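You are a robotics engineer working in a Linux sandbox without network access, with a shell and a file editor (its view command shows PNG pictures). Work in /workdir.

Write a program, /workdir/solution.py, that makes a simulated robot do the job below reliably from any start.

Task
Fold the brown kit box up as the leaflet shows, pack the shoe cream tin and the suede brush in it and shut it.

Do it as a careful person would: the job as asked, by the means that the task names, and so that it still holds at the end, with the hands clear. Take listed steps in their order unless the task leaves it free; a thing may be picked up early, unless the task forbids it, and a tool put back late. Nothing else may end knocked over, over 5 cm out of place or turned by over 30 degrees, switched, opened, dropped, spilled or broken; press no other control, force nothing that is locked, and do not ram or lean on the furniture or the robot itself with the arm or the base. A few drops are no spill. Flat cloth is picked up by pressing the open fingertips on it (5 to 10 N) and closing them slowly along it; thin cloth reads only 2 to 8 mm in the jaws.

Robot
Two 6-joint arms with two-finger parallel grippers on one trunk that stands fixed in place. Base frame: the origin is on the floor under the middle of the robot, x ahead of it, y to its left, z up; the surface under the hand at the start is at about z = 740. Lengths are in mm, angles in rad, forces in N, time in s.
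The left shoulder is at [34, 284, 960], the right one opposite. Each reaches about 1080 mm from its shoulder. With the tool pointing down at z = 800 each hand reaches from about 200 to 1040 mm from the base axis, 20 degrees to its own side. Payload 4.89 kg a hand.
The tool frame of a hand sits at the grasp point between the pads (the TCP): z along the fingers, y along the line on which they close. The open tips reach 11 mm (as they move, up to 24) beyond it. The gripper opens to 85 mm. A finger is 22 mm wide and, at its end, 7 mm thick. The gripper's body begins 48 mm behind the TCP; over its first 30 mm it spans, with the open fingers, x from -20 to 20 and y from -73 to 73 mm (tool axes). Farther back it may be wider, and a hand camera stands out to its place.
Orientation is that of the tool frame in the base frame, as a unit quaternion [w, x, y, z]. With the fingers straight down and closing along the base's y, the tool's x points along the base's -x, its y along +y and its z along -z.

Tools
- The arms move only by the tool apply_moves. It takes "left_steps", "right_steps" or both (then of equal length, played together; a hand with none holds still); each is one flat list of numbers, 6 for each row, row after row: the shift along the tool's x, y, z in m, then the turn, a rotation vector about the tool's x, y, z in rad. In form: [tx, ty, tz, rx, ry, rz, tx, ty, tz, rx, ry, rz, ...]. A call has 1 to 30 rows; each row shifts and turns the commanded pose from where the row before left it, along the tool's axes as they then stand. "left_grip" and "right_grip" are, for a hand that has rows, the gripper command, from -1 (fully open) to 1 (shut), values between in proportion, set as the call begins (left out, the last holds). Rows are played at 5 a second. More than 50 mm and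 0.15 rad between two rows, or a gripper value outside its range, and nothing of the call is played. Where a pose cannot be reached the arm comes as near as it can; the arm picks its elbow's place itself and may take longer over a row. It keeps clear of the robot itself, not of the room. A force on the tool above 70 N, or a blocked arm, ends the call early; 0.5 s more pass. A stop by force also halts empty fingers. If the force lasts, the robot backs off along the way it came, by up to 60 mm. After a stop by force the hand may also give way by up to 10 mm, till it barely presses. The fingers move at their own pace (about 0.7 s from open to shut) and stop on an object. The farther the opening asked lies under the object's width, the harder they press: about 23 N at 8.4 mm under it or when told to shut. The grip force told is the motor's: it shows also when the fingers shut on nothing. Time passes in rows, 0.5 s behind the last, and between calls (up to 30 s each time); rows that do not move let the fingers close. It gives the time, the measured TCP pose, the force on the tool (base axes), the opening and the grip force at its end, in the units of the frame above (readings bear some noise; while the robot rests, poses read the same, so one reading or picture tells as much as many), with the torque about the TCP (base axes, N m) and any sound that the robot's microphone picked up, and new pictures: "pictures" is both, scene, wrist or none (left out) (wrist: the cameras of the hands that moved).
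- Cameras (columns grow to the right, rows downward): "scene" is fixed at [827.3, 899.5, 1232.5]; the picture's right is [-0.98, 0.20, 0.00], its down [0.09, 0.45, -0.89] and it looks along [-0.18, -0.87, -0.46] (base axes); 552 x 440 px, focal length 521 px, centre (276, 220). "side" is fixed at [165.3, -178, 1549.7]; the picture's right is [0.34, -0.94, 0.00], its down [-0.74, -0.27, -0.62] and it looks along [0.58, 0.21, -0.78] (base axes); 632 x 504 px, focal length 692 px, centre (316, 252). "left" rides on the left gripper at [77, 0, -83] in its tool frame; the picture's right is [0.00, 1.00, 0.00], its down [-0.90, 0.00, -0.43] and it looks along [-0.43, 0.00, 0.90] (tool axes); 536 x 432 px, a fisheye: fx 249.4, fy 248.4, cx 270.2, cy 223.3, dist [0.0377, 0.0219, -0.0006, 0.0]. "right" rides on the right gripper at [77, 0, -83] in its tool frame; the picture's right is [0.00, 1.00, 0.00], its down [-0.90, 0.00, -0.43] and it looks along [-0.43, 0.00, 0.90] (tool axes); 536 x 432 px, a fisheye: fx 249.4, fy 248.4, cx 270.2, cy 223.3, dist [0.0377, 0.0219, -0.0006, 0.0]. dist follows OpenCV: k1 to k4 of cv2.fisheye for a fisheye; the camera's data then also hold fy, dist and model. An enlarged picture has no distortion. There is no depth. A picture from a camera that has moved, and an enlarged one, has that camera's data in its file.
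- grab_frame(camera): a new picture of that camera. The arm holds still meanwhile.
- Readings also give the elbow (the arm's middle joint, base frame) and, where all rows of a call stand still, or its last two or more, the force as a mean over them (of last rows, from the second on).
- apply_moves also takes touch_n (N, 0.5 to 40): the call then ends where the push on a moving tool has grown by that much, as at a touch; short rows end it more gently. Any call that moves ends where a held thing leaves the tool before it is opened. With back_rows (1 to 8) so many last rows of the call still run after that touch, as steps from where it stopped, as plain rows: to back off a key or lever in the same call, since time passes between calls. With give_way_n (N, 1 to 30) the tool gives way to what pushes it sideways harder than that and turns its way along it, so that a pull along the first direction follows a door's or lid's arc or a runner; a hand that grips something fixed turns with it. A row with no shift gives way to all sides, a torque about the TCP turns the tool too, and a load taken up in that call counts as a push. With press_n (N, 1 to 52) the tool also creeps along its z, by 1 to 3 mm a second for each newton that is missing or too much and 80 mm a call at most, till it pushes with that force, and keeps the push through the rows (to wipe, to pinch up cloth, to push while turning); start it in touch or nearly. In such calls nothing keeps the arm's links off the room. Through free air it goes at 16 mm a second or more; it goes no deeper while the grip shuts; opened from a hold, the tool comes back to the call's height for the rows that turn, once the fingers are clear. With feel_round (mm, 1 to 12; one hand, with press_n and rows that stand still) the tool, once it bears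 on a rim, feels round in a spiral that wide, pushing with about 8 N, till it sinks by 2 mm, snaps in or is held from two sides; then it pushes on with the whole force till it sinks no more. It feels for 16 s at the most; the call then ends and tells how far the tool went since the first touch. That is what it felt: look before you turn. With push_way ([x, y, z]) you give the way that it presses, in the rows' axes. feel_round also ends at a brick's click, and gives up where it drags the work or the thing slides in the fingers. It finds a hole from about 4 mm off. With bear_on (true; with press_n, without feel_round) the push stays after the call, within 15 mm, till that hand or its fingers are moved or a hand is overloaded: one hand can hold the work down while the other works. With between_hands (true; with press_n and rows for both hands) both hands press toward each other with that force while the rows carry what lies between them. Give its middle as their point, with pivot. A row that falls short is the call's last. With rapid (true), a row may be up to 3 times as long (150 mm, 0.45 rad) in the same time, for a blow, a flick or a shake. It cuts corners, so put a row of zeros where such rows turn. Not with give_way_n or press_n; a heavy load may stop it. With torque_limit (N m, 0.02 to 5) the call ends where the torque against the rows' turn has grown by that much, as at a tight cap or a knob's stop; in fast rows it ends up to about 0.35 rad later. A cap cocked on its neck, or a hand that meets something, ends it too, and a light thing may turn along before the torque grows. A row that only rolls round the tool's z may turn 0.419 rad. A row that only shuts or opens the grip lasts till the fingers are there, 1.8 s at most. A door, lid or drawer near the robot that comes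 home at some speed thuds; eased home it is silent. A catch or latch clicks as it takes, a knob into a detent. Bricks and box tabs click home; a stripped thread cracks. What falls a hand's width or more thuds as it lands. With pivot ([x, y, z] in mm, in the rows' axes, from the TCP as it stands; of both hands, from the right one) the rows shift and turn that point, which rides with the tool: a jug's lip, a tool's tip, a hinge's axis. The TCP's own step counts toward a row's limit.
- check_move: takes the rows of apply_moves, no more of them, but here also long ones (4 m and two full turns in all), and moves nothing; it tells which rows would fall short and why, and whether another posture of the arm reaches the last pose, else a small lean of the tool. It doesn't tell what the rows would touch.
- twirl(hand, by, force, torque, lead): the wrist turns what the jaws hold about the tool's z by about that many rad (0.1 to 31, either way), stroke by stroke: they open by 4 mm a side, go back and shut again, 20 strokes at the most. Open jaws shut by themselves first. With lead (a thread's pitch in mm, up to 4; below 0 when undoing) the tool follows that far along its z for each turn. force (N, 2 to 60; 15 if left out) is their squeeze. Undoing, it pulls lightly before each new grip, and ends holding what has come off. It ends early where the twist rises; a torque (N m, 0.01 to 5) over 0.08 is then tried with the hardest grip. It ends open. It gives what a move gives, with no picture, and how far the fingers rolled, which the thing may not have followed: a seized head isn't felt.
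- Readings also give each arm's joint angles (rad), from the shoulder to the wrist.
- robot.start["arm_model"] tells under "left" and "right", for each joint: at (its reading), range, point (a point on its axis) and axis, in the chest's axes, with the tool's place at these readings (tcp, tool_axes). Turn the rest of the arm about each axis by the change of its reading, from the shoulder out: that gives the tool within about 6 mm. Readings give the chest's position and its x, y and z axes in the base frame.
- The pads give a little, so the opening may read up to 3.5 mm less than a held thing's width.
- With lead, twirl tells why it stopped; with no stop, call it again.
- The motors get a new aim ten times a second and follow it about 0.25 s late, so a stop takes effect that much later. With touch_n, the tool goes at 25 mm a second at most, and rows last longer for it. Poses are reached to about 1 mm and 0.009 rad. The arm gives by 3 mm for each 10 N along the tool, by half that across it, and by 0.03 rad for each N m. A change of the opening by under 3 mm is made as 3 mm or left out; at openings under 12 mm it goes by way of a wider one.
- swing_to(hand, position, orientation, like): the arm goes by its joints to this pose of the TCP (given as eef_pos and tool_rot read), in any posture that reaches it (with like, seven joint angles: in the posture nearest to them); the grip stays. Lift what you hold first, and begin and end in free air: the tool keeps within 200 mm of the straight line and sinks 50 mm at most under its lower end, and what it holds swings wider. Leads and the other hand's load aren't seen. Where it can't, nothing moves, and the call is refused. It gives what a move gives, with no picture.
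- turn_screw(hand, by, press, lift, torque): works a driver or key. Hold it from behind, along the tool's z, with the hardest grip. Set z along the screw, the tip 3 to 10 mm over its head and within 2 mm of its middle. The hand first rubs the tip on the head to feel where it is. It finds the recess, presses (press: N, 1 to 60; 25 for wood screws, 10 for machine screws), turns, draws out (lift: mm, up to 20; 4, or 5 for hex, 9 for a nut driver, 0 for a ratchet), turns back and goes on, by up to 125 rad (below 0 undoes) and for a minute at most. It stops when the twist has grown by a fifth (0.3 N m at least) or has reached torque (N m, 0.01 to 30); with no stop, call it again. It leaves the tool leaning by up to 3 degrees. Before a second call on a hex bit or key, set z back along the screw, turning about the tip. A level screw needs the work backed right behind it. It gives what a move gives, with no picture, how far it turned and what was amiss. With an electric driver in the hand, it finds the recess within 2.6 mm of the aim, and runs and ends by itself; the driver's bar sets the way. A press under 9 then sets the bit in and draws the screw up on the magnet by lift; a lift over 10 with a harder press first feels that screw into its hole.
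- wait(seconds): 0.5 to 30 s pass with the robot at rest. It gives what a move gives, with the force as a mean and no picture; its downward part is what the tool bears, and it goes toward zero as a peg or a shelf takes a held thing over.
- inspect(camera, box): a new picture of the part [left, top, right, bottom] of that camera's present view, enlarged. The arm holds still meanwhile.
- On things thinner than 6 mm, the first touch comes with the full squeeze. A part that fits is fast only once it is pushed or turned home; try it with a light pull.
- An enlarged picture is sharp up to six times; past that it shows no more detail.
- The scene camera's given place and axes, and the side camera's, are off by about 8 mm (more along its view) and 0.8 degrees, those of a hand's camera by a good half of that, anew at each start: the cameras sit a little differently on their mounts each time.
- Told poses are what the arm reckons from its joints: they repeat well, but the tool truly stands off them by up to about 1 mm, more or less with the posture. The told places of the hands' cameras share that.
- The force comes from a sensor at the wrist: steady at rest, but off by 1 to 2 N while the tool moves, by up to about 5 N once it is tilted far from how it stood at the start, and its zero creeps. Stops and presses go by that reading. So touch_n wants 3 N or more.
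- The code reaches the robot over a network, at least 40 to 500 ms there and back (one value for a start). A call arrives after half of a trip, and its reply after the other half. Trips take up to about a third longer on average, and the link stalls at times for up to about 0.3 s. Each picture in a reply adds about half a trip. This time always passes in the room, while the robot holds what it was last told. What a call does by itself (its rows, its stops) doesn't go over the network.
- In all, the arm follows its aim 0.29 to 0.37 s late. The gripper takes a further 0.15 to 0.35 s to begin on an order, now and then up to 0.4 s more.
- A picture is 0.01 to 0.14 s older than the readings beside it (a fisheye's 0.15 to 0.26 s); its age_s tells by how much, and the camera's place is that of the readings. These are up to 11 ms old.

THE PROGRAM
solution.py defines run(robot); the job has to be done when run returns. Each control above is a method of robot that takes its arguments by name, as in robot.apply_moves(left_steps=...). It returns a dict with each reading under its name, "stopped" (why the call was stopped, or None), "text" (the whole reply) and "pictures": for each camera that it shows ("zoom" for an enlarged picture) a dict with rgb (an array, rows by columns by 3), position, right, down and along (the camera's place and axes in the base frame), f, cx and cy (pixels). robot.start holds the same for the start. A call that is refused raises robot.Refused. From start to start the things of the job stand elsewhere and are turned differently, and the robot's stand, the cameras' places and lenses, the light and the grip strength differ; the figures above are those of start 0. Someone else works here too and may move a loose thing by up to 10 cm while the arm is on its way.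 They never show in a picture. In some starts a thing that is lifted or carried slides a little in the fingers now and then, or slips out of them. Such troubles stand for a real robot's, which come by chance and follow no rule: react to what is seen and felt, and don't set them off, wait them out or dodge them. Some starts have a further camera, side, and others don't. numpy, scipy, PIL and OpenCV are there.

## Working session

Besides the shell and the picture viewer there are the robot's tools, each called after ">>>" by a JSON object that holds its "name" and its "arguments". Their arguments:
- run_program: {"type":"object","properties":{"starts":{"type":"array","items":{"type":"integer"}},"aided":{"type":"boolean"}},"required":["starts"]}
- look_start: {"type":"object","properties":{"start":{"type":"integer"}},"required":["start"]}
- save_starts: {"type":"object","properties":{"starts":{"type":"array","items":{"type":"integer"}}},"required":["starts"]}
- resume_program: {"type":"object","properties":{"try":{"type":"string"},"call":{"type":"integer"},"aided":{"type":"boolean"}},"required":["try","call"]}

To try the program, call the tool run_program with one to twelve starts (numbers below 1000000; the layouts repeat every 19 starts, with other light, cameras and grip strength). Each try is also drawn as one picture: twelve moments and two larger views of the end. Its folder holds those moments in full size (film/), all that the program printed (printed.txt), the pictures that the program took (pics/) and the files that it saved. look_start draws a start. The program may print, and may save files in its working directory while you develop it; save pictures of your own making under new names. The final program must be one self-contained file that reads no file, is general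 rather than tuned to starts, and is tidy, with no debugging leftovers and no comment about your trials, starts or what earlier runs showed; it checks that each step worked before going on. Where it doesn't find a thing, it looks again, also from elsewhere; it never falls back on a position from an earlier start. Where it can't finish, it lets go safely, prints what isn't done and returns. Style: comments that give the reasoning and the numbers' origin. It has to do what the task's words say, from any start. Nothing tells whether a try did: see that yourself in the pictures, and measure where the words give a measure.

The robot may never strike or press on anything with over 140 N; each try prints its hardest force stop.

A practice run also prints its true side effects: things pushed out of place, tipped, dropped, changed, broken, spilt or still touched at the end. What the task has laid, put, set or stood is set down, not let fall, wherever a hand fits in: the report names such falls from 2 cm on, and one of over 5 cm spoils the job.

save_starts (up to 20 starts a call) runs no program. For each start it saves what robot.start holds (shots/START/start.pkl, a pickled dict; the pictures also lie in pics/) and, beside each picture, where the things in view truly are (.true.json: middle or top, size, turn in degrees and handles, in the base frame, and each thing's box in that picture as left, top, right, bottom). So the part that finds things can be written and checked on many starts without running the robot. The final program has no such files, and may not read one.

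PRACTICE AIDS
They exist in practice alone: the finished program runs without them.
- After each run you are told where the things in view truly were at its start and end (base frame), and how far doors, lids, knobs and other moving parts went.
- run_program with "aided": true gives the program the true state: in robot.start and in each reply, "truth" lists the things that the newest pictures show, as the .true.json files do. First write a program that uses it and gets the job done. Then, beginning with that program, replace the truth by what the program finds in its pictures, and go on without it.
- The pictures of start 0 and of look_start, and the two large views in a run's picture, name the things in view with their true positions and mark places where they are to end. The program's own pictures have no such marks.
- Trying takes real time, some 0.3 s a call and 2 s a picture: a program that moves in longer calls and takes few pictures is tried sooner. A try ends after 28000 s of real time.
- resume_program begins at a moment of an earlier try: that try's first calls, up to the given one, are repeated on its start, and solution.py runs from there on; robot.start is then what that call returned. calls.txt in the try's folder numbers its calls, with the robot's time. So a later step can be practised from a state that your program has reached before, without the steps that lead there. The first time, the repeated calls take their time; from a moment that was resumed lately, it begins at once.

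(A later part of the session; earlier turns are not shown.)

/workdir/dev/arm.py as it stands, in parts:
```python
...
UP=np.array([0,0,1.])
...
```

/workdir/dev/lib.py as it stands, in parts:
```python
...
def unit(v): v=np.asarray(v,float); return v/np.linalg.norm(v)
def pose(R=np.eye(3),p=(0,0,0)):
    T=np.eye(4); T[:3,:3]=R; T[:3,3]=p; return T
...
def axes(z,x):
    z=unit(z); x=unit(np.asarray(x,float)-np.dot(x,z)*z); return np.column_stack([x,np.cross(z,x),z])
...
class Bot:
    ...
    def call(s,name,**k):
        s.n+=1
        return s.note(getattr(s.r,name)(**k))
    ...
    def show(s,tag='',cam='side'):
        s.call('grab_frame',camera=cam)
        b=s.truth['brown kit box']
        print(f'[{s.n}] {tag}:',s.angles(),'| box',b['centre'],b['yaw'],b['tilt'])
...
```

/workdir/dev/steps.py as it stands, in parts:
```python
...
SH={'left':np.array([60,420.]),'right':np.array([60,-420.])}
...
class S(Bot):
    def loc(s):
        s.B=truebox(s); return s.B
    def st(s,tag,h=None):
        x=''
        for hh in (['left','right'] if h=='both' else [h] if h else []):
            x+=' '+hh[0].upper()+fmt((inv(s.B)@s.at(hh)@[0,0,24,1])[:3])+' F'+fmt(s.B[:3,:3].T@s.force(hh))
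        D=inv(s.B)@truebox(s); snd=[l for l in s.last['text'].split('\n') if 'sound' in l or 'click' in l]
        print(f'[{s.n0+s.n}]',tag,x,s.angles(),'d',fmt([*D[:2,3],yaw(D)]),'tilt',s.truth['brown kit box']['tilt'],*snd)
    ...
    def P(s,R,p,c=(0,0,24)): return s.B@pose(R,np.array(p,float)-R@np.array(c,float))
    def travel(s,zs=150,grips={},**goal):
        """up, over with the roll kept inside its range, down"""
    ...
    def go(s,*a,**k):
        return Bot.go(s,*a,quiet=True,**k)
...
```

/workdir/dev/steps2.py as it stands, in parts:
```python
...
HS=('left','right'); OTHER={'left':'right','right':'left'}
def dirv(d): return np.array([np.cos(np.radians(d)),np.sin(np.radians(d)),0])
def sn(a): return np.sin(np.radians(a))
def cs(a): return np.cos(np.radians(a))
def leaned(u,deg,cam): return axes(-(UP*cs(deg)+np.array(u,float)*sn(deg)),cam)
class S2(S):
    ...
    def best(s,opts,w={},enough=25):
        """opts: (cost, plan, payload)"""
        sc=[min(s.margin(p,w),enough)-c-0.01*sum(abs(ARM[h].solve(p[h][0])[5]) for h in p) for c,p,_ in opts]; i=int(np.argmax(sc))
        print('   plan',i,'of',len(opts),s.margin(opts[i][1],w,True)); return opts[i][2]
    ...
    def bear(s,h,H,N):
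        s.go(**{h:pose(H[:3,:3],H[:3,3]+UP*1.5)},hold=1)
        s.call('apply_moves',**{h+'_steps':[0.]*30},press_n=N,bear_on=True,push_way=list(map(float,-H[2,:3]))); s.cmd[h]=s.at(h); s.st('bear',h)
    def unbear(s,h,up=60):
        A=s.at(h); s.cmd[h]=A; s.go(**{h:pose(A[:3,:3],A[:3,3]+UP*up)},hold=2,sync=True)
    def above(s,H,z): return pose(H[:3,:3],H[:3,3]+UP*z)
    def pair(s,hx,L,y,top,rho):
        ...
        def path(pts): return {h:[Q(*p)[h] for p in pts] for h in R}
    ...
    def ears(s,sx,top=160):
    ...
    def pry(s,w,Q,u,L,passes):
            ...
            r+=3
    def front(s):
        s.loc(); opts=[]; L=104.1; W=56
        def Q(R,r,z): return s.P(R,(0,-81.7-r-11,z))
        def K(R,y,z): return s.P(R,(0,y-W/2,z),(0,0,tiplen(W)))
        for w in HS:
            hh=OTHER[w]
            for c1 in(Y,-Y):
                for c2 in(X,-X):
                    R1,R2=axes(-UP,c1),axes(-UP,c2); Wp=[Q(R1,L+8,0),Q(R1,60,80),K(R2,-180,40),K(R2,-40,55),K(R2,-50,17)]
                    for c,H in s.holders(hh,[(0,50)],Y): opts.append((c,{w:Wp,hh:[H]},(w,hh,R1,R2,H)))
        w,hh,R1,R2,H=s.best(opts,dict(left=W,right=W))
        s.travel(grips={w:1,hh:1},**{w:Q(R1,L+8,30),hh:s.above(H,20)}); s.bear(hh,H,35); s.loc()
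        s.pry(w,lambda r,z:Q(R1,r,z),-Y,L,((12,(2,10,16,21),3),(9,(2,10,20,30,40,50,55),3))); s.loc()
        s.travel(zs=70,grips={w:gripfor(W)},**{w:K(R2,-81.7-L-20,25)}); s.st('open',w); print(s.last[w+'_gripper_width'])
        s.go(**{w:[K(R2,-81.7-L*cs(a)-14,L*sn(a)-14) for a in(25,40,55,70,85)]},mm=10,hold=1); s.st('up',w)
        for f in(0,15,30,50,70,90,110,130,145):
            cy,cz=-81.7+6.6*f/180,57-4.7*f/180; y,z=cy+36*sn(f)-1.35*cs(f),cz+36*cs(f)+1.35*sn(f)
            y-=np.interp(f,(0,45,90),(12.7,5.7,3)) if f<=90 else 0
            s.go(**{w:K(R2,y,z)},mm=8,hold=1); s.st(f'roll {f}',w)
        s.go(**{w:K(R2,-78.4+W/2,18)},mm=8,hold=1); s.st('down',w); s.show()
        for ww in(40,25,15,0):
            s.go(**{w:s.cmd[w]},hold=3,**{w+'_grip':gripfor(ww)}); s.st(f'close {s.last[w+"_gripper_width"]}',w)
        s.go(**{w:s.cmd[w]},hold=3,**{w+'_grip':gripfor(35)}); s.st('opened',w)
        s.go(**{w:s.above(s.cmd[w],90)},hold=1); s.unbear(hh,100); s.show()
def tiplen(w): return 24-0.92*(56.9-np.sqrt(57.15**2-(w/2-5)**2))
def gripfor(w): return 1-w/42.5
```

View /workdir/tmp/a.png

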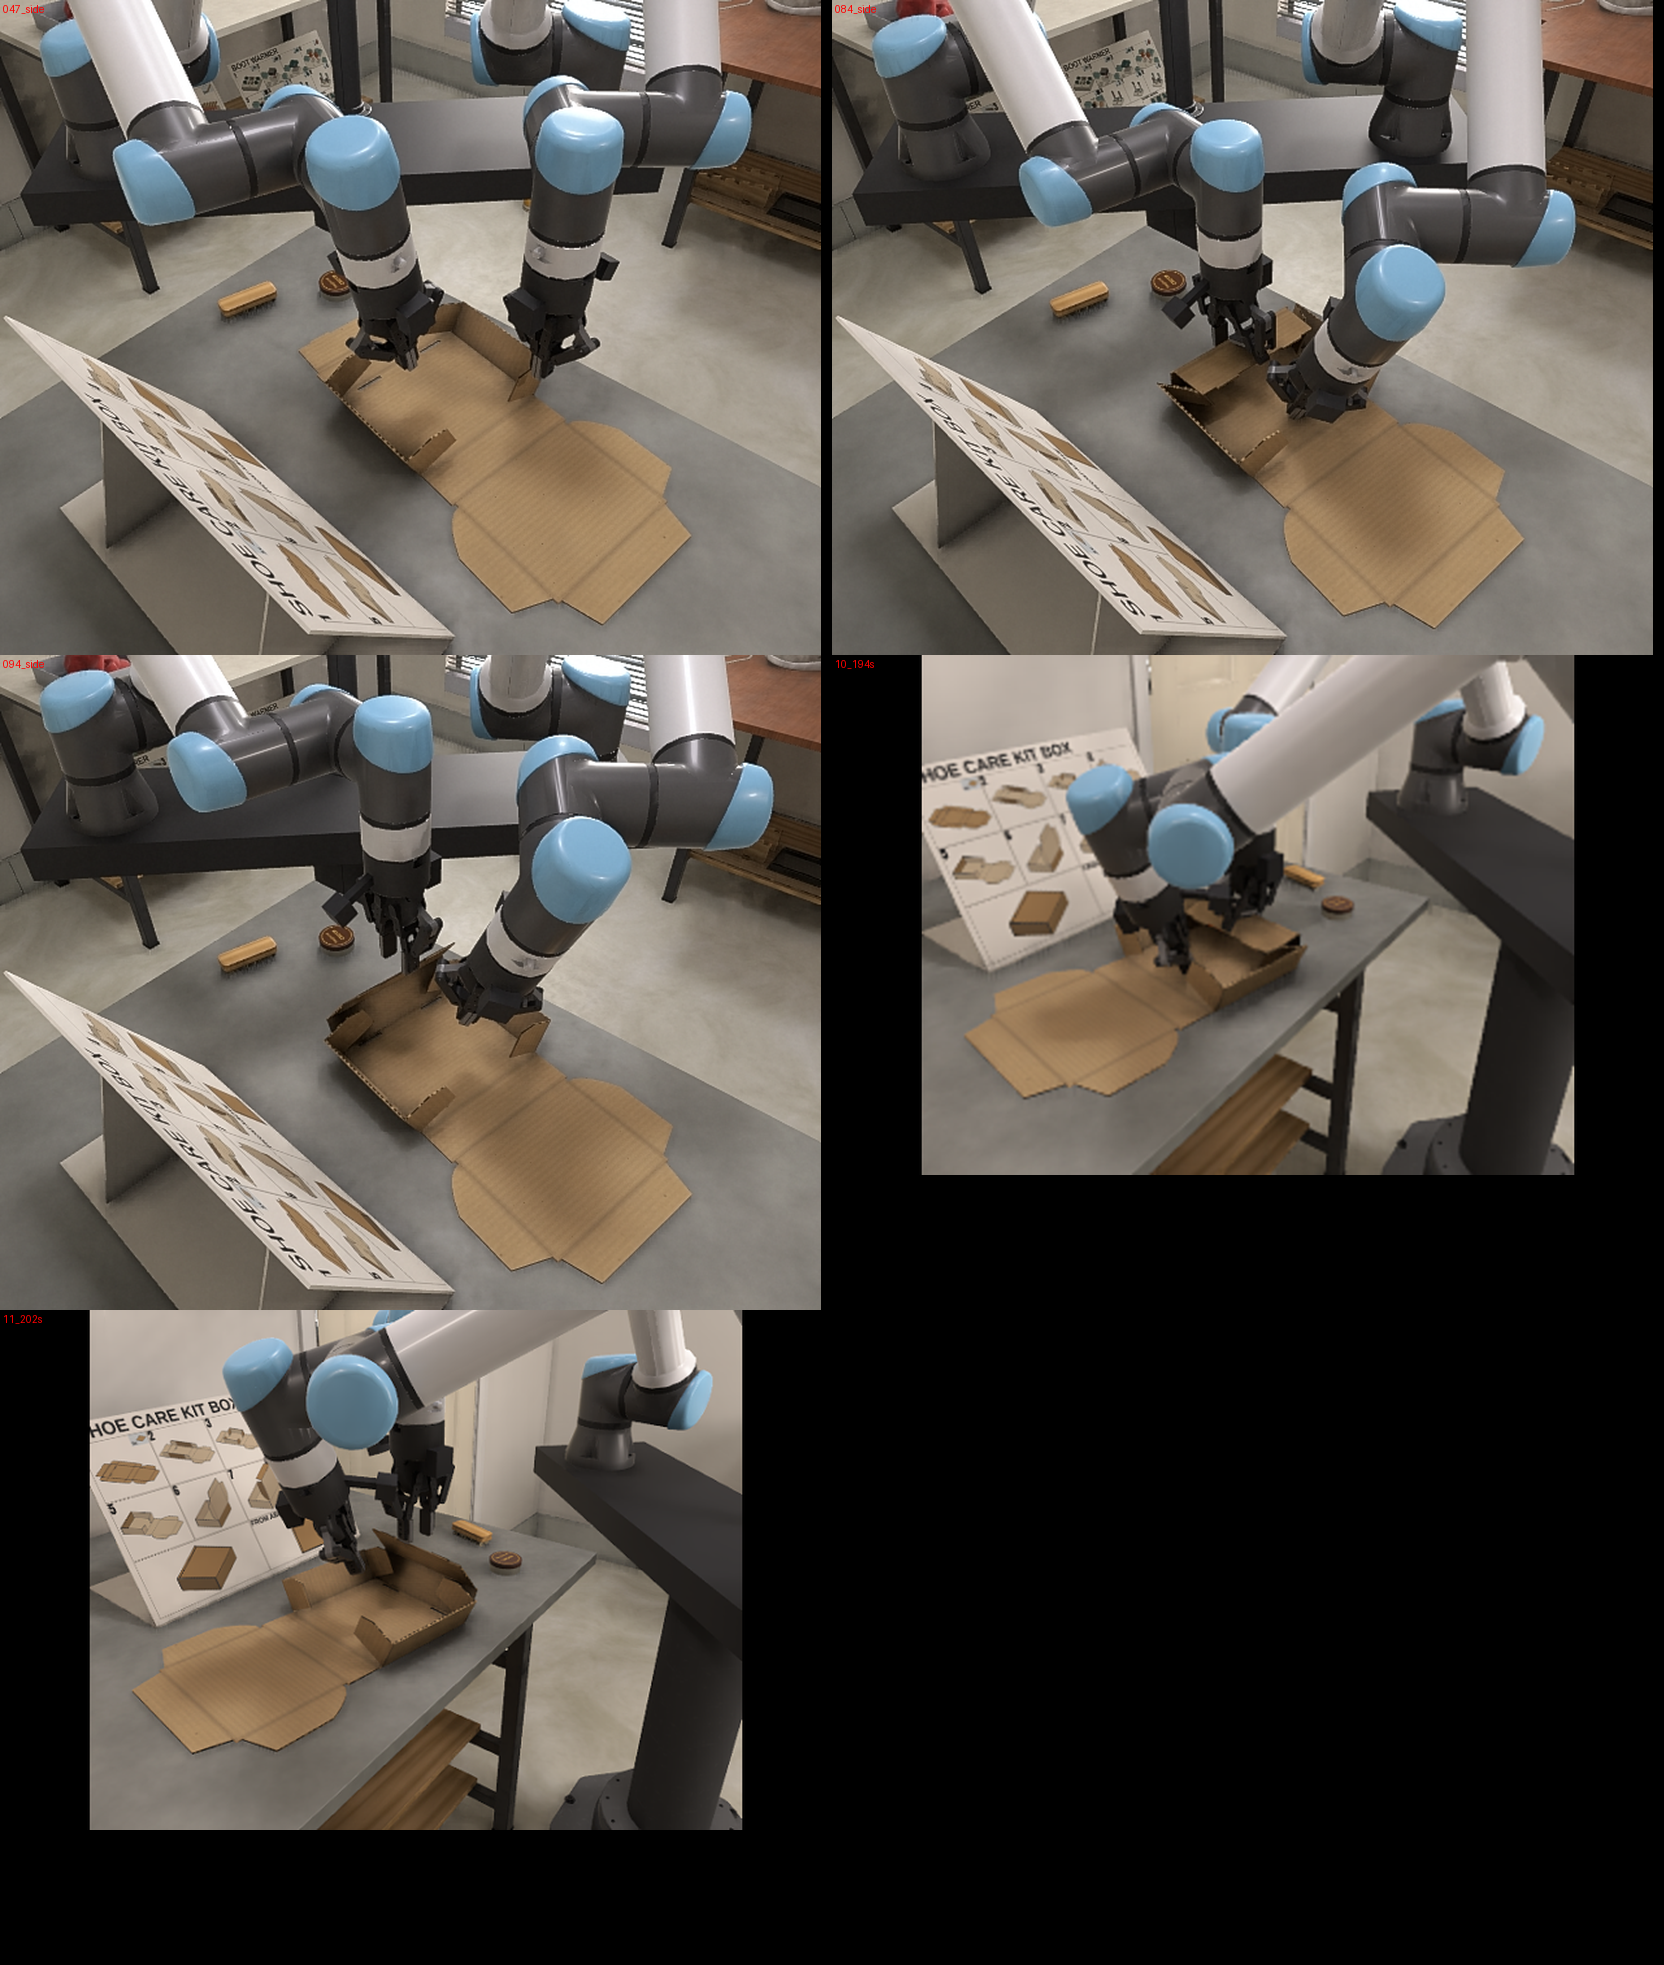

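```bash
cd /workdir
cat > solution.py <<'E'
import sys; sys.path.insert(0,'/workdir/dev')
from steps2 import *
def run(robot):
    s=S2(robot)
    s.pair(96.5,51.2,15,165,36); s.show()
    s.ears(1); s.ears(-1); s.show()
E
```

```text
(no output)
```

>>> {"name": "run_program", "arguments": {"starts": [6], "aided": true}}

```text
start 6: the program ran to its end; ended at 97 s after 31 calls; force stops 0; side effects: none; picture: runs/020_start6/film.png
truly, at the start (base frame, mm): brown kit box middle [620.0, 88.0, 741.0], turned -55.0 degrees; shoe cream tin middle [395.0, -33.0, 750.0], turned -147.0 degrees; brown kit box inside top [622.0, 89.0, 743.0], turned -55.0 degrees; suede brush middle [420.0, -164.0, 752.0], turned -61.0 degrees; brown kit box left lid wing middle [730.0, 302.0, 741.0], turned to 0.0 degrees (shut 90.0, open 0.0); brown kit box left back ear middle [638.0, 250.0, 741.0], turned to 0.0 degrees (shut 90.0, open 0.0); brown kit box lid middle [792.0, 209.0, 741.0], turned to 0.0 degrees (shut 90.0, open 0.0); brown kit box lid flap middle [872.0, 265.0, 741.0], turned to 0.0 degrees (shut 90.0, open 0.0); brown kit box back wall middle [708.0, 150.0, 741.0], turned to -0.0 degrees (shut 90.0, open 0.0); brown kit box left side middle [550.0, 188.0, 741.0], turned to 0.0 degrees (shut 90.0, open 0.0); brown kit box right front ear middle [603.0, -73.0, 741.0], turned to -0.0 degrees (shut 90.0, open 0.0); brown kit box right lid wing middle [859.0, 119.0, 741.0], turned to 0.0 degrees (shut 90.0, open 0.0); leaflet middle [843.0, -138.0, 873.0], turned -138.0 degrees; brown kit box right back ear middle [778.0, 50.0, 741.0], turned to 0.0 degrees (shut 90.0, open 0.0); brown kit box inner wall middle [486.0, -6.0, 741.0],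 turned to -0.0 degrees (shut 90.0, open 0.0); brown kit box wall top middle [509.0, 10.0, 741.0], turned to -0.0 degrees (shut 90.0, open 0.0)
truly, at the end (base frame, mm): brown kit box middle [627.0, 94.0, 741.0], turned -55.0 degrees; shoe cream tin middle [395.0, -33.0, 750.0], turned -147.0 degrees; brown kit box inside top [629.0, 95.0, 743.0], turned -55.0 degrees; suede brush middle [420.0, -164.0, 752.0], turned -61.0 degrees; brown kit box left back ear middle [648.0, 199.0, 773.0], turned to 92.7 degrees (shut 90.0, open 0.0); brown kit box right side middle [687.0, 8.0, 766.0], turned to 72.4 degrees (shut 90.0, open 0.0); brown kit box right front ear middle [605.0, -14.0, 775.0], turned to 86.3 degrees (shut 90.0, open 0.0); brown kit box right back ear middle [737.0, 76.0, 774.0], turned to 85.6 degrees (shut 90.0, open 0.0); brown kit box back wall middle [716.0, 155.0, 742.0], turned to 0.0 degrees (shut 90.0, open 0.0); brown kit box left side middle [569.0, 178.0, 766.0], turned to 76.1 degrees (shut 90.0, open 0.0); brown kit box left lid wing middle [739.0, 307.0, 742.0], turned to 0.2 degrees (shut 90.0, open 0.0); brown kit box front wall middle [539.0, 33.0, 742.0], turned to 0.0 degrees (shut 90.0, open 0.0); brown kit box left front ear middle [521.0, 111.0, 773.0], turned to 90.7 degrees (shut 90.0, open 0.0); brown kit box lid middle [800.0, 213.0, 742.0], turned to -0.0 degrees (shut 90.0, open 0.0); brown kit box wall top middle [515.0, 17.0, 742.0], turned to 0.7 degrees (shut 90.0, open 0.0); brown kit box inner wall middle [492.0, 0.0, 742.0], turned to 0.0 degrees (shut 90.0, open 0.0)
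truly, parts that move: brown kit box left lid wing turns from 90 (shut) to 0 (open) degrees: 0 at the start, 0 to 0.2 on the way, 0.2 at the end; brown kit box left back ear turns from 90 (shut) to 0 (open) degrees: 0 at the start, -24.6 to 171 on the way, 92.7 at the end; brown kit box lid turns from 90 (shut) to 0 (open) degrees: 0 at the start, -0.1 to 0 on the way, -0 at the end; brown kit box lid flap turns from 90 (shut) to 0 (open) degrees: 0 at the start, 0 to 0 on the way, 0 at the end; brown kit box back wall turns from 90 (shut) to 0 (open) degrees: -0 at the start, -0 to 0.2 on the way, 0 at the end; brown kit box left side turns from 90 (shut) to 0 (open) degrees: 0 at the start, 0 to 148.7 on the way, 76.1 at the end; brown kit box right front ear turns from 90 (shut) to 0 (open) degrees: -0 at the start, -11.3 to 160.5 on the way, 86.3 at the end; brown kit box right lid wing turns from 90 (shut) to 0 (open) degrees: 0 at the start, 0 to 0 on the way, 0 at the end
```

```bash
cd /workdir; cat runs/020*/log.txt
```

```text
   pair ('right leaf', 8)
[4] squeeze  L(-158.3,14.3,0.2) F(-7.8,0.5,2.5) R(158.6,15.0,-0.8) F(7.2,-0.0,0.0)  d (0.2,0.2,0.2) tilt 0
[5] pass1  L(-149.0,14.1,28.1) F(-16.8,-1.9,5.5) R(150.2,15.5,29.6) F(15.8,0.4,6.0) LS=33 RS=36 d (1.3,0.4,0.2) tilt 0
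[6] off  L(-164.9,14.3,0.7) F(0.4,-0.1,-0.1) R(164.8,14.9,-0.3) F(0.2,-0.1,-0.1) LS=12 RS=14 d (0.3,0.4,0.2) tilt 0
[7] pass2  L(-146.5,14.5,21.3) F(-9.9,0.6,1.8) R(147.4,15.4,22.0) F(9.4,-0.9,2.6) LS=38 RS=43 d (1.5,0.7,0.0) tilt 0
[8] over  L(-76.9,15.2,24.4) F(-19.4,-0.9,30.7) R(77.2,15.5,20.7) F(9.9,-4.9,16.8) LBE=-25 LFE=-24 LS=149 RBE=-11 RFE=-11 RS=143 d (-6.0,1.6,-0.2) tilt 0
[9] rest  L(-140.9,14.6,90.5) F(-0.1,-0.4,-0.4) R(140.2,15.1,89.0) F(-0.3,-0.8,-0.4) LBE=-12 LFE=-12 LS=81 RBE=-2 RFE=-2 RS=77 d (-6.1,1.7,-0.1) tilt 0
[10] : LBE=-12 LFE=-12 LS=81 RBE=-2 RFE=-2 RS=77 | box [618.0, 94.0, 741.0] -55.0 0
   plan 13 of 48 ('gap', 27)
[13] bear  L(-43.5,4.0,4.0) F(-3.9,-3.3,26.4) LBE=-12 LFE=-12 LS=81 RBE=-2 RFE=-2 RS=77 d (0.0,0.0,-0.0) tilt 0
[15] eartop  R(73.5,-47.2,12.1) F(-0.7,-0.3,0.1) LBE=-12 LFE=-12 LS=81 RBE=-2 RFE=160 RS=74 d (-0.7,1.7,-0.2) tilt 0
[16] earrest  R(69.8,-104.8,75.5) F(0.4,-0.1,-0.4) LBE=-12 LFE=-12 LS=81 RBE=-2 RFE=86 RS=70 d (-0.6,1.6,-0.2) tilt 0
[18] eartop  R(73.2,46.3,12.2) F(-0.9,0.8,-0.4) LBE=-12 LFE=-12 LS=81 RBE=159 RFE=86 RS=74 d (-0.6,1.6,-0.2) tilt 0
[19] earrest  R(69.7,103.5,75.5) F(-0.3,-0.0,-0.5) LBE=-12 LFE=-12 LS=81 RBE=86 RFE=86 RS=72 d (-0.4,1.5,-0.3) tilt 0
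   plan 14 of 48 ('gap', 34)
[23] bear  R(49.7,-0.5,1.8) F(-1.7,-8.1,24.3) LBE=-12 LFE=-12 LS=81 RBE=86 RFE=86 RS=72 d (0.0,0.0,0.0) tilt 0
[25] eartop  L(-73.4,-47.1,11.9) F(1.3,-0.0,0.3) LBE=-12 LFE=168 LS=76 RBE=86 RFE=86 RS=72 WT=1 d (6.7,6.8,-0.1) tilt 0
[26] earrest  L(-69.9,-104.8,75.5) F(0.2,0.3,-0.3) LBE=-12 LFE=91 LS=76 RBE=86 RFE=86 RS=72 WT=1 d (6.4,6.5,0.1) tilt 0
[28] eartop  L(-73.3,46.9,12.6) F(1.1,0.5,0.3) LBE=171 LFE=91 LS=77 RBE=86 RFE=86 RS=72 WT=1 d (6.3,6.6,0.0) tilt 0
[29] earrest  L(-69.1,104.4,74.9) F(-0.0,0.6,-0.3) LBE=93 LFE=91 LS=76 RBE=86 RFE=86 RS=72 WT=1 d (6.1,6.7,0.1) tilt 0
[31] : LBE=93 LFE=91 LS=76 RBE=86 RFE=86 RS=72 WT=1 | box [627.0, 94.0, 741.0] -55.0 0
```

```bash
cd /workdir
python3 - <<'E'
s=open('dev/steps2.py').read()
a=s.index("    def front(s):"); b=s.index("def tiplen")
s=s[:a]+'''    def bear(s,h,H,N,approach=True):
        if approach: s.go(**{h:pose(H[:3,:3],H[:3,3]+UP*1.5)},hold=1)
        inward=unit([*(SH[h]-H[:2,3]),0])
        s.call('apply_moves',**{h+'_steps':[0.]*30},press_n=N,bear_on=True,push_way=list(map(float,H[:3,:3].T@unit(-UP+0.22*inward)))); s.cmd[h]=s.at(h); s.st('bear',h)
    def front(s):
        s.loc(); opts=[]; L=104.1; W=50
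        def Q(R,x,r,z,w=0): return s.P(R,(x,-81.7-r-11,z),(0,0,tiplen(w)))
        def K(R,sy,x,y,z,w=W): return s.P(R,(x,y,z),(0,sy*w/2,tiplen(w)))
        for w in HS:
            hh=OTHER[w]
            for sx in(-1,1):
                for ch in(Y,-Y):
                    H=s.P(leaned(-sx*X,1.5,ch),(sx*96.5,30,4))
                    for c1 in(90,-90):
                        for turn in(90,-90):
                            R1,R2=axes(-UP,dirv(c1)),axes(-UP,dirv(c1+turn)); sy=np.sign(R2[1,1]); xp=sy*R1[0,1]*W/2-sx*10
                            Wp=[Q(R1,sx*16,L+8,0),Q(R1,-sx*10,-45,55,W),K(axes(-UP,dirv(c1+turn/2)),sy,xp,-43,55),K(R2,sy,xp,-40,55),K(R2,sy,xp,-50,17)]
                            opts.append((0,{w:Wp,hh:[H]},(w,hh,sx,c1,turn,sy,xp,H)))
        w,hh,sx,c1,turn,sy,xp,H=s.best(opts,dict(left=W,right=W)); R1,R2=axes(-UP,dirv(c1)),axes(-UP,dirv(c1+turn))
        s.travel(grips={w:1,hh:gripfor(45)},**{w:Q(R1,sx*16,L+8,30),hh:s.above(H,70)})
        s.go(**{hh:H},hold=1); s.go(**{hh:H},hold=4,**{hh+'_grip':1}); s.st('pinched',hh)
        s.bear(hh,H,35,False); s.loc()
        s.pry(w,lambda r,z:Q(R1,sx*16,r,z),-Y,L,((12,(2,10,16,21),3),(9,(2,10,20,30,40,50,55),3))); s.loc()
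        x=-sx*10
        s.go(**{w:Q(R1,x,L+8,22,W)},hold=3,**{w+'_grip':gripfor(W)})
        s.go(**{w:[Q(R1,x,L*cs(a)+1.35,L*sn(a)-10,W) for a in(25,40,55,70,85)]},mm=10,hold=1); s.st('up',w)
        for f in(0,15,30,45,60,75,90):
            cy,cz=-81.7+3*sn(f),52.35+3*(1-f/90); rho=42
            s.go(**{w:Q(R1,x,-81.7-(cy+rho*sn(f)-1.35*cs(f)),cz+rho*cs(f)+1.35*sn(f),W)},mm=8,hold=1); s.st(f'roll {f}',w)
        s.go(**{w:[K(axes(-UP,dirv(c1+turn*t)),sy,xp,-48+8*t,53.7) for t in np.linspace(0,1,7)]},hold=1); s.st('swivel',w)
        for ww,y,z in((50,-40,42),(44,-41,36),(38,-46,28),(30,-54,20),(20,-64,16),(0,-78.4,16)):
            s.go(**{w:K(R2,sy,xp,y,z,ww)},mm=5,hold=3,**{w+'_grip':gripfor(ww)}); s.st(f'close {s.last[w+"_gripper_width"]}',w)
        s.show()
        s.go(**{w:s.cmd[w]},hold=3,**{w+'_grip':gripfor(35)}); s.st('opened',w)
        s.go(**{w:s.above(s.cmd[w],90)},hold=1)
        s.cmd[hh]=s.at(hh); s.go(**{hh:s.above(s.cmd[hh],3)},hold=3,**{hh+'_grip':gripfor(35)}); s.unbear(hh,120); s.show()
'''+s[b:]
open('dev/steps2.py','w').write(s)
E
cat > solution.py <<'E'
import sys; sys.path.insert(0,'/workdir/dev')
from steps2 import *
def run(robot):
    s=S2(robot); s.n0=31; s.hide=('LBE','RBE')
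    s.truth.setdefault('leaflet',dict(centre=[843,-138,873],yaw=-138))
    s.front()
E
```

```text
(no output)
```

>>> {"name": "resume_program", "arguments": {"try": "020_start6", "call": 31, "aided": true}}

```text
start 6: the program ran to its end; ended at 189 s after 38 calls; force stops 0; side effects: none; picture: runs/021_start6/film.png
truly, at the start (base frame, mm): brown kit box middle [620.0, 88.0, 741.0], turned -55.0 degrees; shoe cream tin middle [395.0, -33.0, 750.0], turned -147.0 degrees; brown kit box inside top [622.0, 89.0, 743.0], turned -55.0 degrees; suede brush middle [420.0, -164.0, 752.0], turned -61.0 degrees; brown kit box left lid wing middle [730.0, 302.0, 741.0], turned to 0.0 degrees (shut 90.0, open 0.0); brown kit box left back ear middle [638.0, 250.0, 741.0], turned to 0.0 degrees (shut 90.0, open 0.0); brown kit box lid middle [792.0, 209.0, 741.0], turned to 0.0 degrees (shut 90.0, open 0.0); brown kit box lid flap middle [872.0, 265.0, 741.0], turned to 0.0 degrees (shut 90.0, open 0.0); brown kit box back wall middle [708.0, 150.0, 741.0], turned to -0.0 degrees (shut 90.0, open 0.0); brown kit box left side middle [550.0, 188.0, 741.0], turned to 0.0 degrees (shut 90.0, open 0.0); brown kit box right front ear middle [603.0, -73.0, 741.0], turned to -0.0 degrees (shut 90.0, open 0.0); brown kit box right lid wing middle [859.0, 119.0, 741.0], turned to 0.0 degrees (shut 90.0, open 0.0); leaflet middle [843.0, -138.0, 873.0], turned -138.0 degrees; brown kit box right back ear middle [778.0, 50.0, 741.0], turned to 0.0 degrees (shut 90.0, open 0.0); brown kit box inner wall middle [486.0, -6.0, 741.0], turned to -0.0 degrees (shut 90.0, open 0.0); brown kit box wall top middle [509.0, 10.0, 741.0], turned to -0.0 degrees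 (shut 90.0, open 0.0)
truly, at the end (base frame, mm): brown kit box middle [628.0, 92.0, 741.0], turned -55.0 degrees; shoe cream tin middle [395.0, -33.0, 750.0], turned -147.0 degrees; brown kit box inside top [629.0, 93.0, 743.0], turned -55.0 degrees; suede brush middle [420.0, -164.0, 752.0], turned -61.0 degrees; brown kit box inner wall middle [555.0, 41.0, 801.0], turned to 47.4 degrees (shut 90.0, open 0.0); brown kit box wall top middle [536.0, 28.0, 785.0], turned to 51.4 degrees (shut 90.0, open 0.0); brown kit box right front ear middle [604.0, -14.0, 773.0], turned to 86.3 degrees (shut 90.0, open 0.0); brown kit box left side middle [571.0, 175.0, 767.0], turned to 81.6 degrees (shut 90.0, open 0.0); brown kit box front wall middle [548.0, 37.0, 762.0], turned to 52.1 degrees (shut 90.0, open 0.0); brown kit box left back ear middle [650.0, 195.0, 771.0], turned to 92.6 degrees (shut 90.0, open 0.0); brown kit box left front ear middle [523.0, 106.0, 771.0], turned to 89.6 degrees (shut 90.0, open 0.0); brown kit box right side middle [686.0, 9.0, 767.0], turned to 77.6 degrees (shut 90.0, open 0.0); brown kit box back wall middle [716.0, 154.0, 741.0], turned to -0.0 degrees (shut 90.0, open 0.0); brown kit box right back ear middle [736.0, 77.0, 772.0], turned to 85.5 degrees (shut 90.0, open 0.0); brown kit box left lid wing middle [739.0, 305.0, 742.0], turned to 0.3 degrees (shut 90.0, open 0.0); brown kit box lid middle [800.0, 212.0, 741.0], turned to 0.0 degrees (shut 90.0, open 0.0)
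truly, parts that move: brown kit box left lid wing turns from 90 (shut) to 0 (open) degrees: 0 at the start, 0 to 0.3 on the way, 0.3 at the end; brown kit box left back ear turns from 90 (shut) to 0 (open) degrees: 0 at the start, -24.6 to 171 on the way, 92.6 at the end; brown kit box lid turns from 90 (shut) to 0 (open) degrees: 0 at the start, -0.4 to 0 on the way, 0 at the end; brown kit box lid flap turns from 90 (shut) to 0 (open) degrees: 0 at the start, 0 to 0 on the way, 0 at the end; brown kit box back wall turns from 90 (shut) to 0 (open) degrees: -0 at the start, -0 to 0.4 on the way, -0 at the end; brown kit box left side turns from 90 (shut) to 0 (open) degrees: 0 at the start, 0 to 148.7 on the way, 81.6 at the end; brown kit box right front ear turns from 90 (shut) to 0 (open) degrees: -0 at the start, -11.3 to 160.5 on the way, 86.3 at the end; brown kit box right lid wing turns from 90 (shut) to 0 (open) degrees: 0 at the start, 0 to 0 on the way, 0 at the end
```

```bash
cd /workdir; cat runs/021*/log.txt
```

```text
   plan 18 of 32 ('gap', 19)
[34] pinched  L(-96.4,29.8,4.3) F(-0.5,-0.2,0.4) LFE=91 LS=91 RFE=86 RS=72 WT=1 d (0.1,-0.3,-0.0) tilt 0
[35] bear  L(-96.4,29.9,4.0) F(-0.2,-2.0,34.8) LFE=91 LS=91 RFE=86 RS=72 WT=1 d (0.1,-0.3,-0.0) tilt 0
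[40] seated -1.1  R(-15.1,-199.4,-0.9) F(1.3,-11.0,2.7) LFE=91 LS=91 RFE=86 RS=72 d (-0.3,0.7,0.0) tilt 0
[41] pass  R(-14.9,-190.1,36.4) F(2.8,-10.8,2.9) FW=8 IW=13 LFE=91 LS=91 RFE=86 RS=72 WT=13 d (-0.2,1.1,0.3) tilt 0
[42] off  R(-15.4,-205.8,11.3) F(-0.3,0.3,0.2) IW=1 LFE=91 LS=91 RFE=86 RS=72 WT=1 d (-0.2,1.1,0.3) tilt 0
[45] seated -0.9  R(-15.3,-198.8,-0.6) F(1.1,-8.1,0.6) IW=1 LFE=91 LS=91 RFE=86 RS=72 WT=1 d (-0.2,1.1,0.3) tilt 0
[46] pass  R(-15.9,-150.1,85.6) F(0.3,-3.3,0.8) FW=47 IW=10 LFE=91 LS=91 RFE=86 RS=72 WT=11 d (-0.5,1.3,0.5) tilt 0
[47] off  R(-15.1,-205.7,29.5) F(-0.3,0.1,0.4) FW=21 IW=1 LFE=91 LS=91 RFE=86 RS=72 WT=1 d (-0.5,1.3,0.5) tilt 0
[49] up  R(9.9,-103.4,90.8) F(-0.2,-2.0,-0.8) FW=79 IW=6 LFE=91 LS=91 RFE=86 RS=72 WT=7 d (0.5,0.7,0.1) tilt 0
[50] roll 0  R(10.1,-93.9,94.7) F(0.3,-1.2,-0.4) FW=85 IW=6 LFE=91 LS=91 RFE=88 RS=72 WT=6 d (0.5,0.7,0.1) tilt 0
[51] roll 15  R(10.5,-83.3,92.7) F(-0.3,-2.9,-0.5) FW=90 IW=6 LFE=91 LS=91 RFE=92 RS=72 WT=7 d (0.5,0.7,0.1) tilt 0
[52] roll 30  R(10.5,-71.7,89.2) F(0.7,-3.5,2.7) FW=91 IW=13 LFE=102 LS=91 RFE=95 RS=72 WT=16 d (0.5,0.7,0.1) tilt 0
[53] roll 45  R(10.4,-62.4,82.7) F(0.7,-3.7,2.9) FW=91 IW=13 LFE=108 LS=91 RFE=100 RS=72 WT=30 d (0.5,0.7,0.1) tilt 0
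[54] roll 60  R(10.5,-54.2,74.2) F(0.3,-3.6,2.2) FW=91 IW=13 LFE=108 LS=91 RFE=105 RS=74 WT=45 d (0.5,0.7,0.1) tilt 0
[55] roll 75  R(10.6,-49.4,64.3) F(0.7,-3.9,4.2) FW=91 IW=13 LFE=109 LS=91 RFE=112 RS=78 WT=59 d (0.6,0.8,-0.0) tilt 0
[56] roll 90  R(10.5,-46.5,53.8) F(0.1,-1.6,6.3) FW=91 IW=13 LFE=108 LS=91 RFE=117 RS=84 WT=72 d (0.6,0.8,-0.0) tilt 0
[57] swivel  R(35.6,-63.7,52.7) F(-1.2,0.7,2.8) FW=89 IW=11 LFE=91 LS=91 RFE=114 RS=86 WT=77 d (0.5,0.7,0.1) tilt 0
[58] close 50.4  R(35.6,-62.5,44.0) F(0.7,0.3,9.1) FW=90 IW=11 LFE=91 LS=91 RFE=115 RS=92 WT=86 d (0.5,0.7,0.1) tilt 0
[59] close 46.4  R(35.8,-59.5,43.5) F(0.9,-1.1,17.8) FW=90 IW=13 LFE=91 LS=91 RFE=114 RS=92 WT=85 d (0.5,0.7,0.1) tilt 0
[60] close 42.8  R(35.6,-61.1,43.5) F(1.2,-2.7,31.6) FW=90 IW=20 LFE=92 LS=91 RFE=113 RS=92 WT=81 d (0.5,0.7,0.1) tilt 0
   [30] right off 1.8mm 0.007rad  stopped in row 5 (right hand): the held thing left the tool; the comma 
[61] close 31.0  R(35.8,-68.4,21.0) F(0.9,0.0,0.5) FW=89 IW=62 LFE=91 LS=91 RFE=90 RS=89 WT=83 d (0.5,0.7,0.1) tilt 0
[62] close 20.9  R(35.2,-73.3,18.2) F(2.2,-0.5,4.9) FW=89 IW=69 LFE=90 LS=91 RFE=90 RS=89 WT=92 d (0.3,0.5,0.2) tilt 0
[63] close 17.6  R(35.0,-76.1,18.8) F(0.1,5.3,3.6) FW=89 IW=84 LFE=90 LS=91 RFE=90 RS=89 WT=82 d (0.3,-0.2,-0.2) tilt 0
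[33] : FW=89 IW=85 LFE=90 LS=91 RFE=90 RS=89 WT=82 | box [628.0, 95.0, 741.0] -55.0 0
[65] opened  R(34.7,-76.0,18.9) F(-1.3,2.7,0.5) FW=88 IW=76 LFE=90 LS=91 RFE=89 RS=88 WT=76 d (0.3,-0.2,-0.2) tilt 0
[38] : FW=52 IW=47 LFE=90 LS=82 RFE=86 RS=78 WT=51 | box [628.0, 92.0, 741.0] -55.0 0
```

```bash
cd /workdir; ls; ls dev runs | head -80; wc -l dev/*.py solution.py
```

```text
dev
pics
runs
shots
solution.py
start0
tmp
dev:
__pycache__
arm.py
lib.py
mont.py
steps.py
steps2.py

runs:
002_start0
003_start0
004_start0
005_start0
006_start0
007_start0
008_start0
009_start6
010_start6
011_start6
012_start6
013_start6
014_start6
015_start6
016_start6
017_start6
018_start6
019_start6
020_start6
021_start6
   33 dev/arm.py
  104 dev/lib.py
   12 dev/mont.py
   76 dev/steps.py
  123 dev/steps2.py
    6 solution.py
  354 total
```

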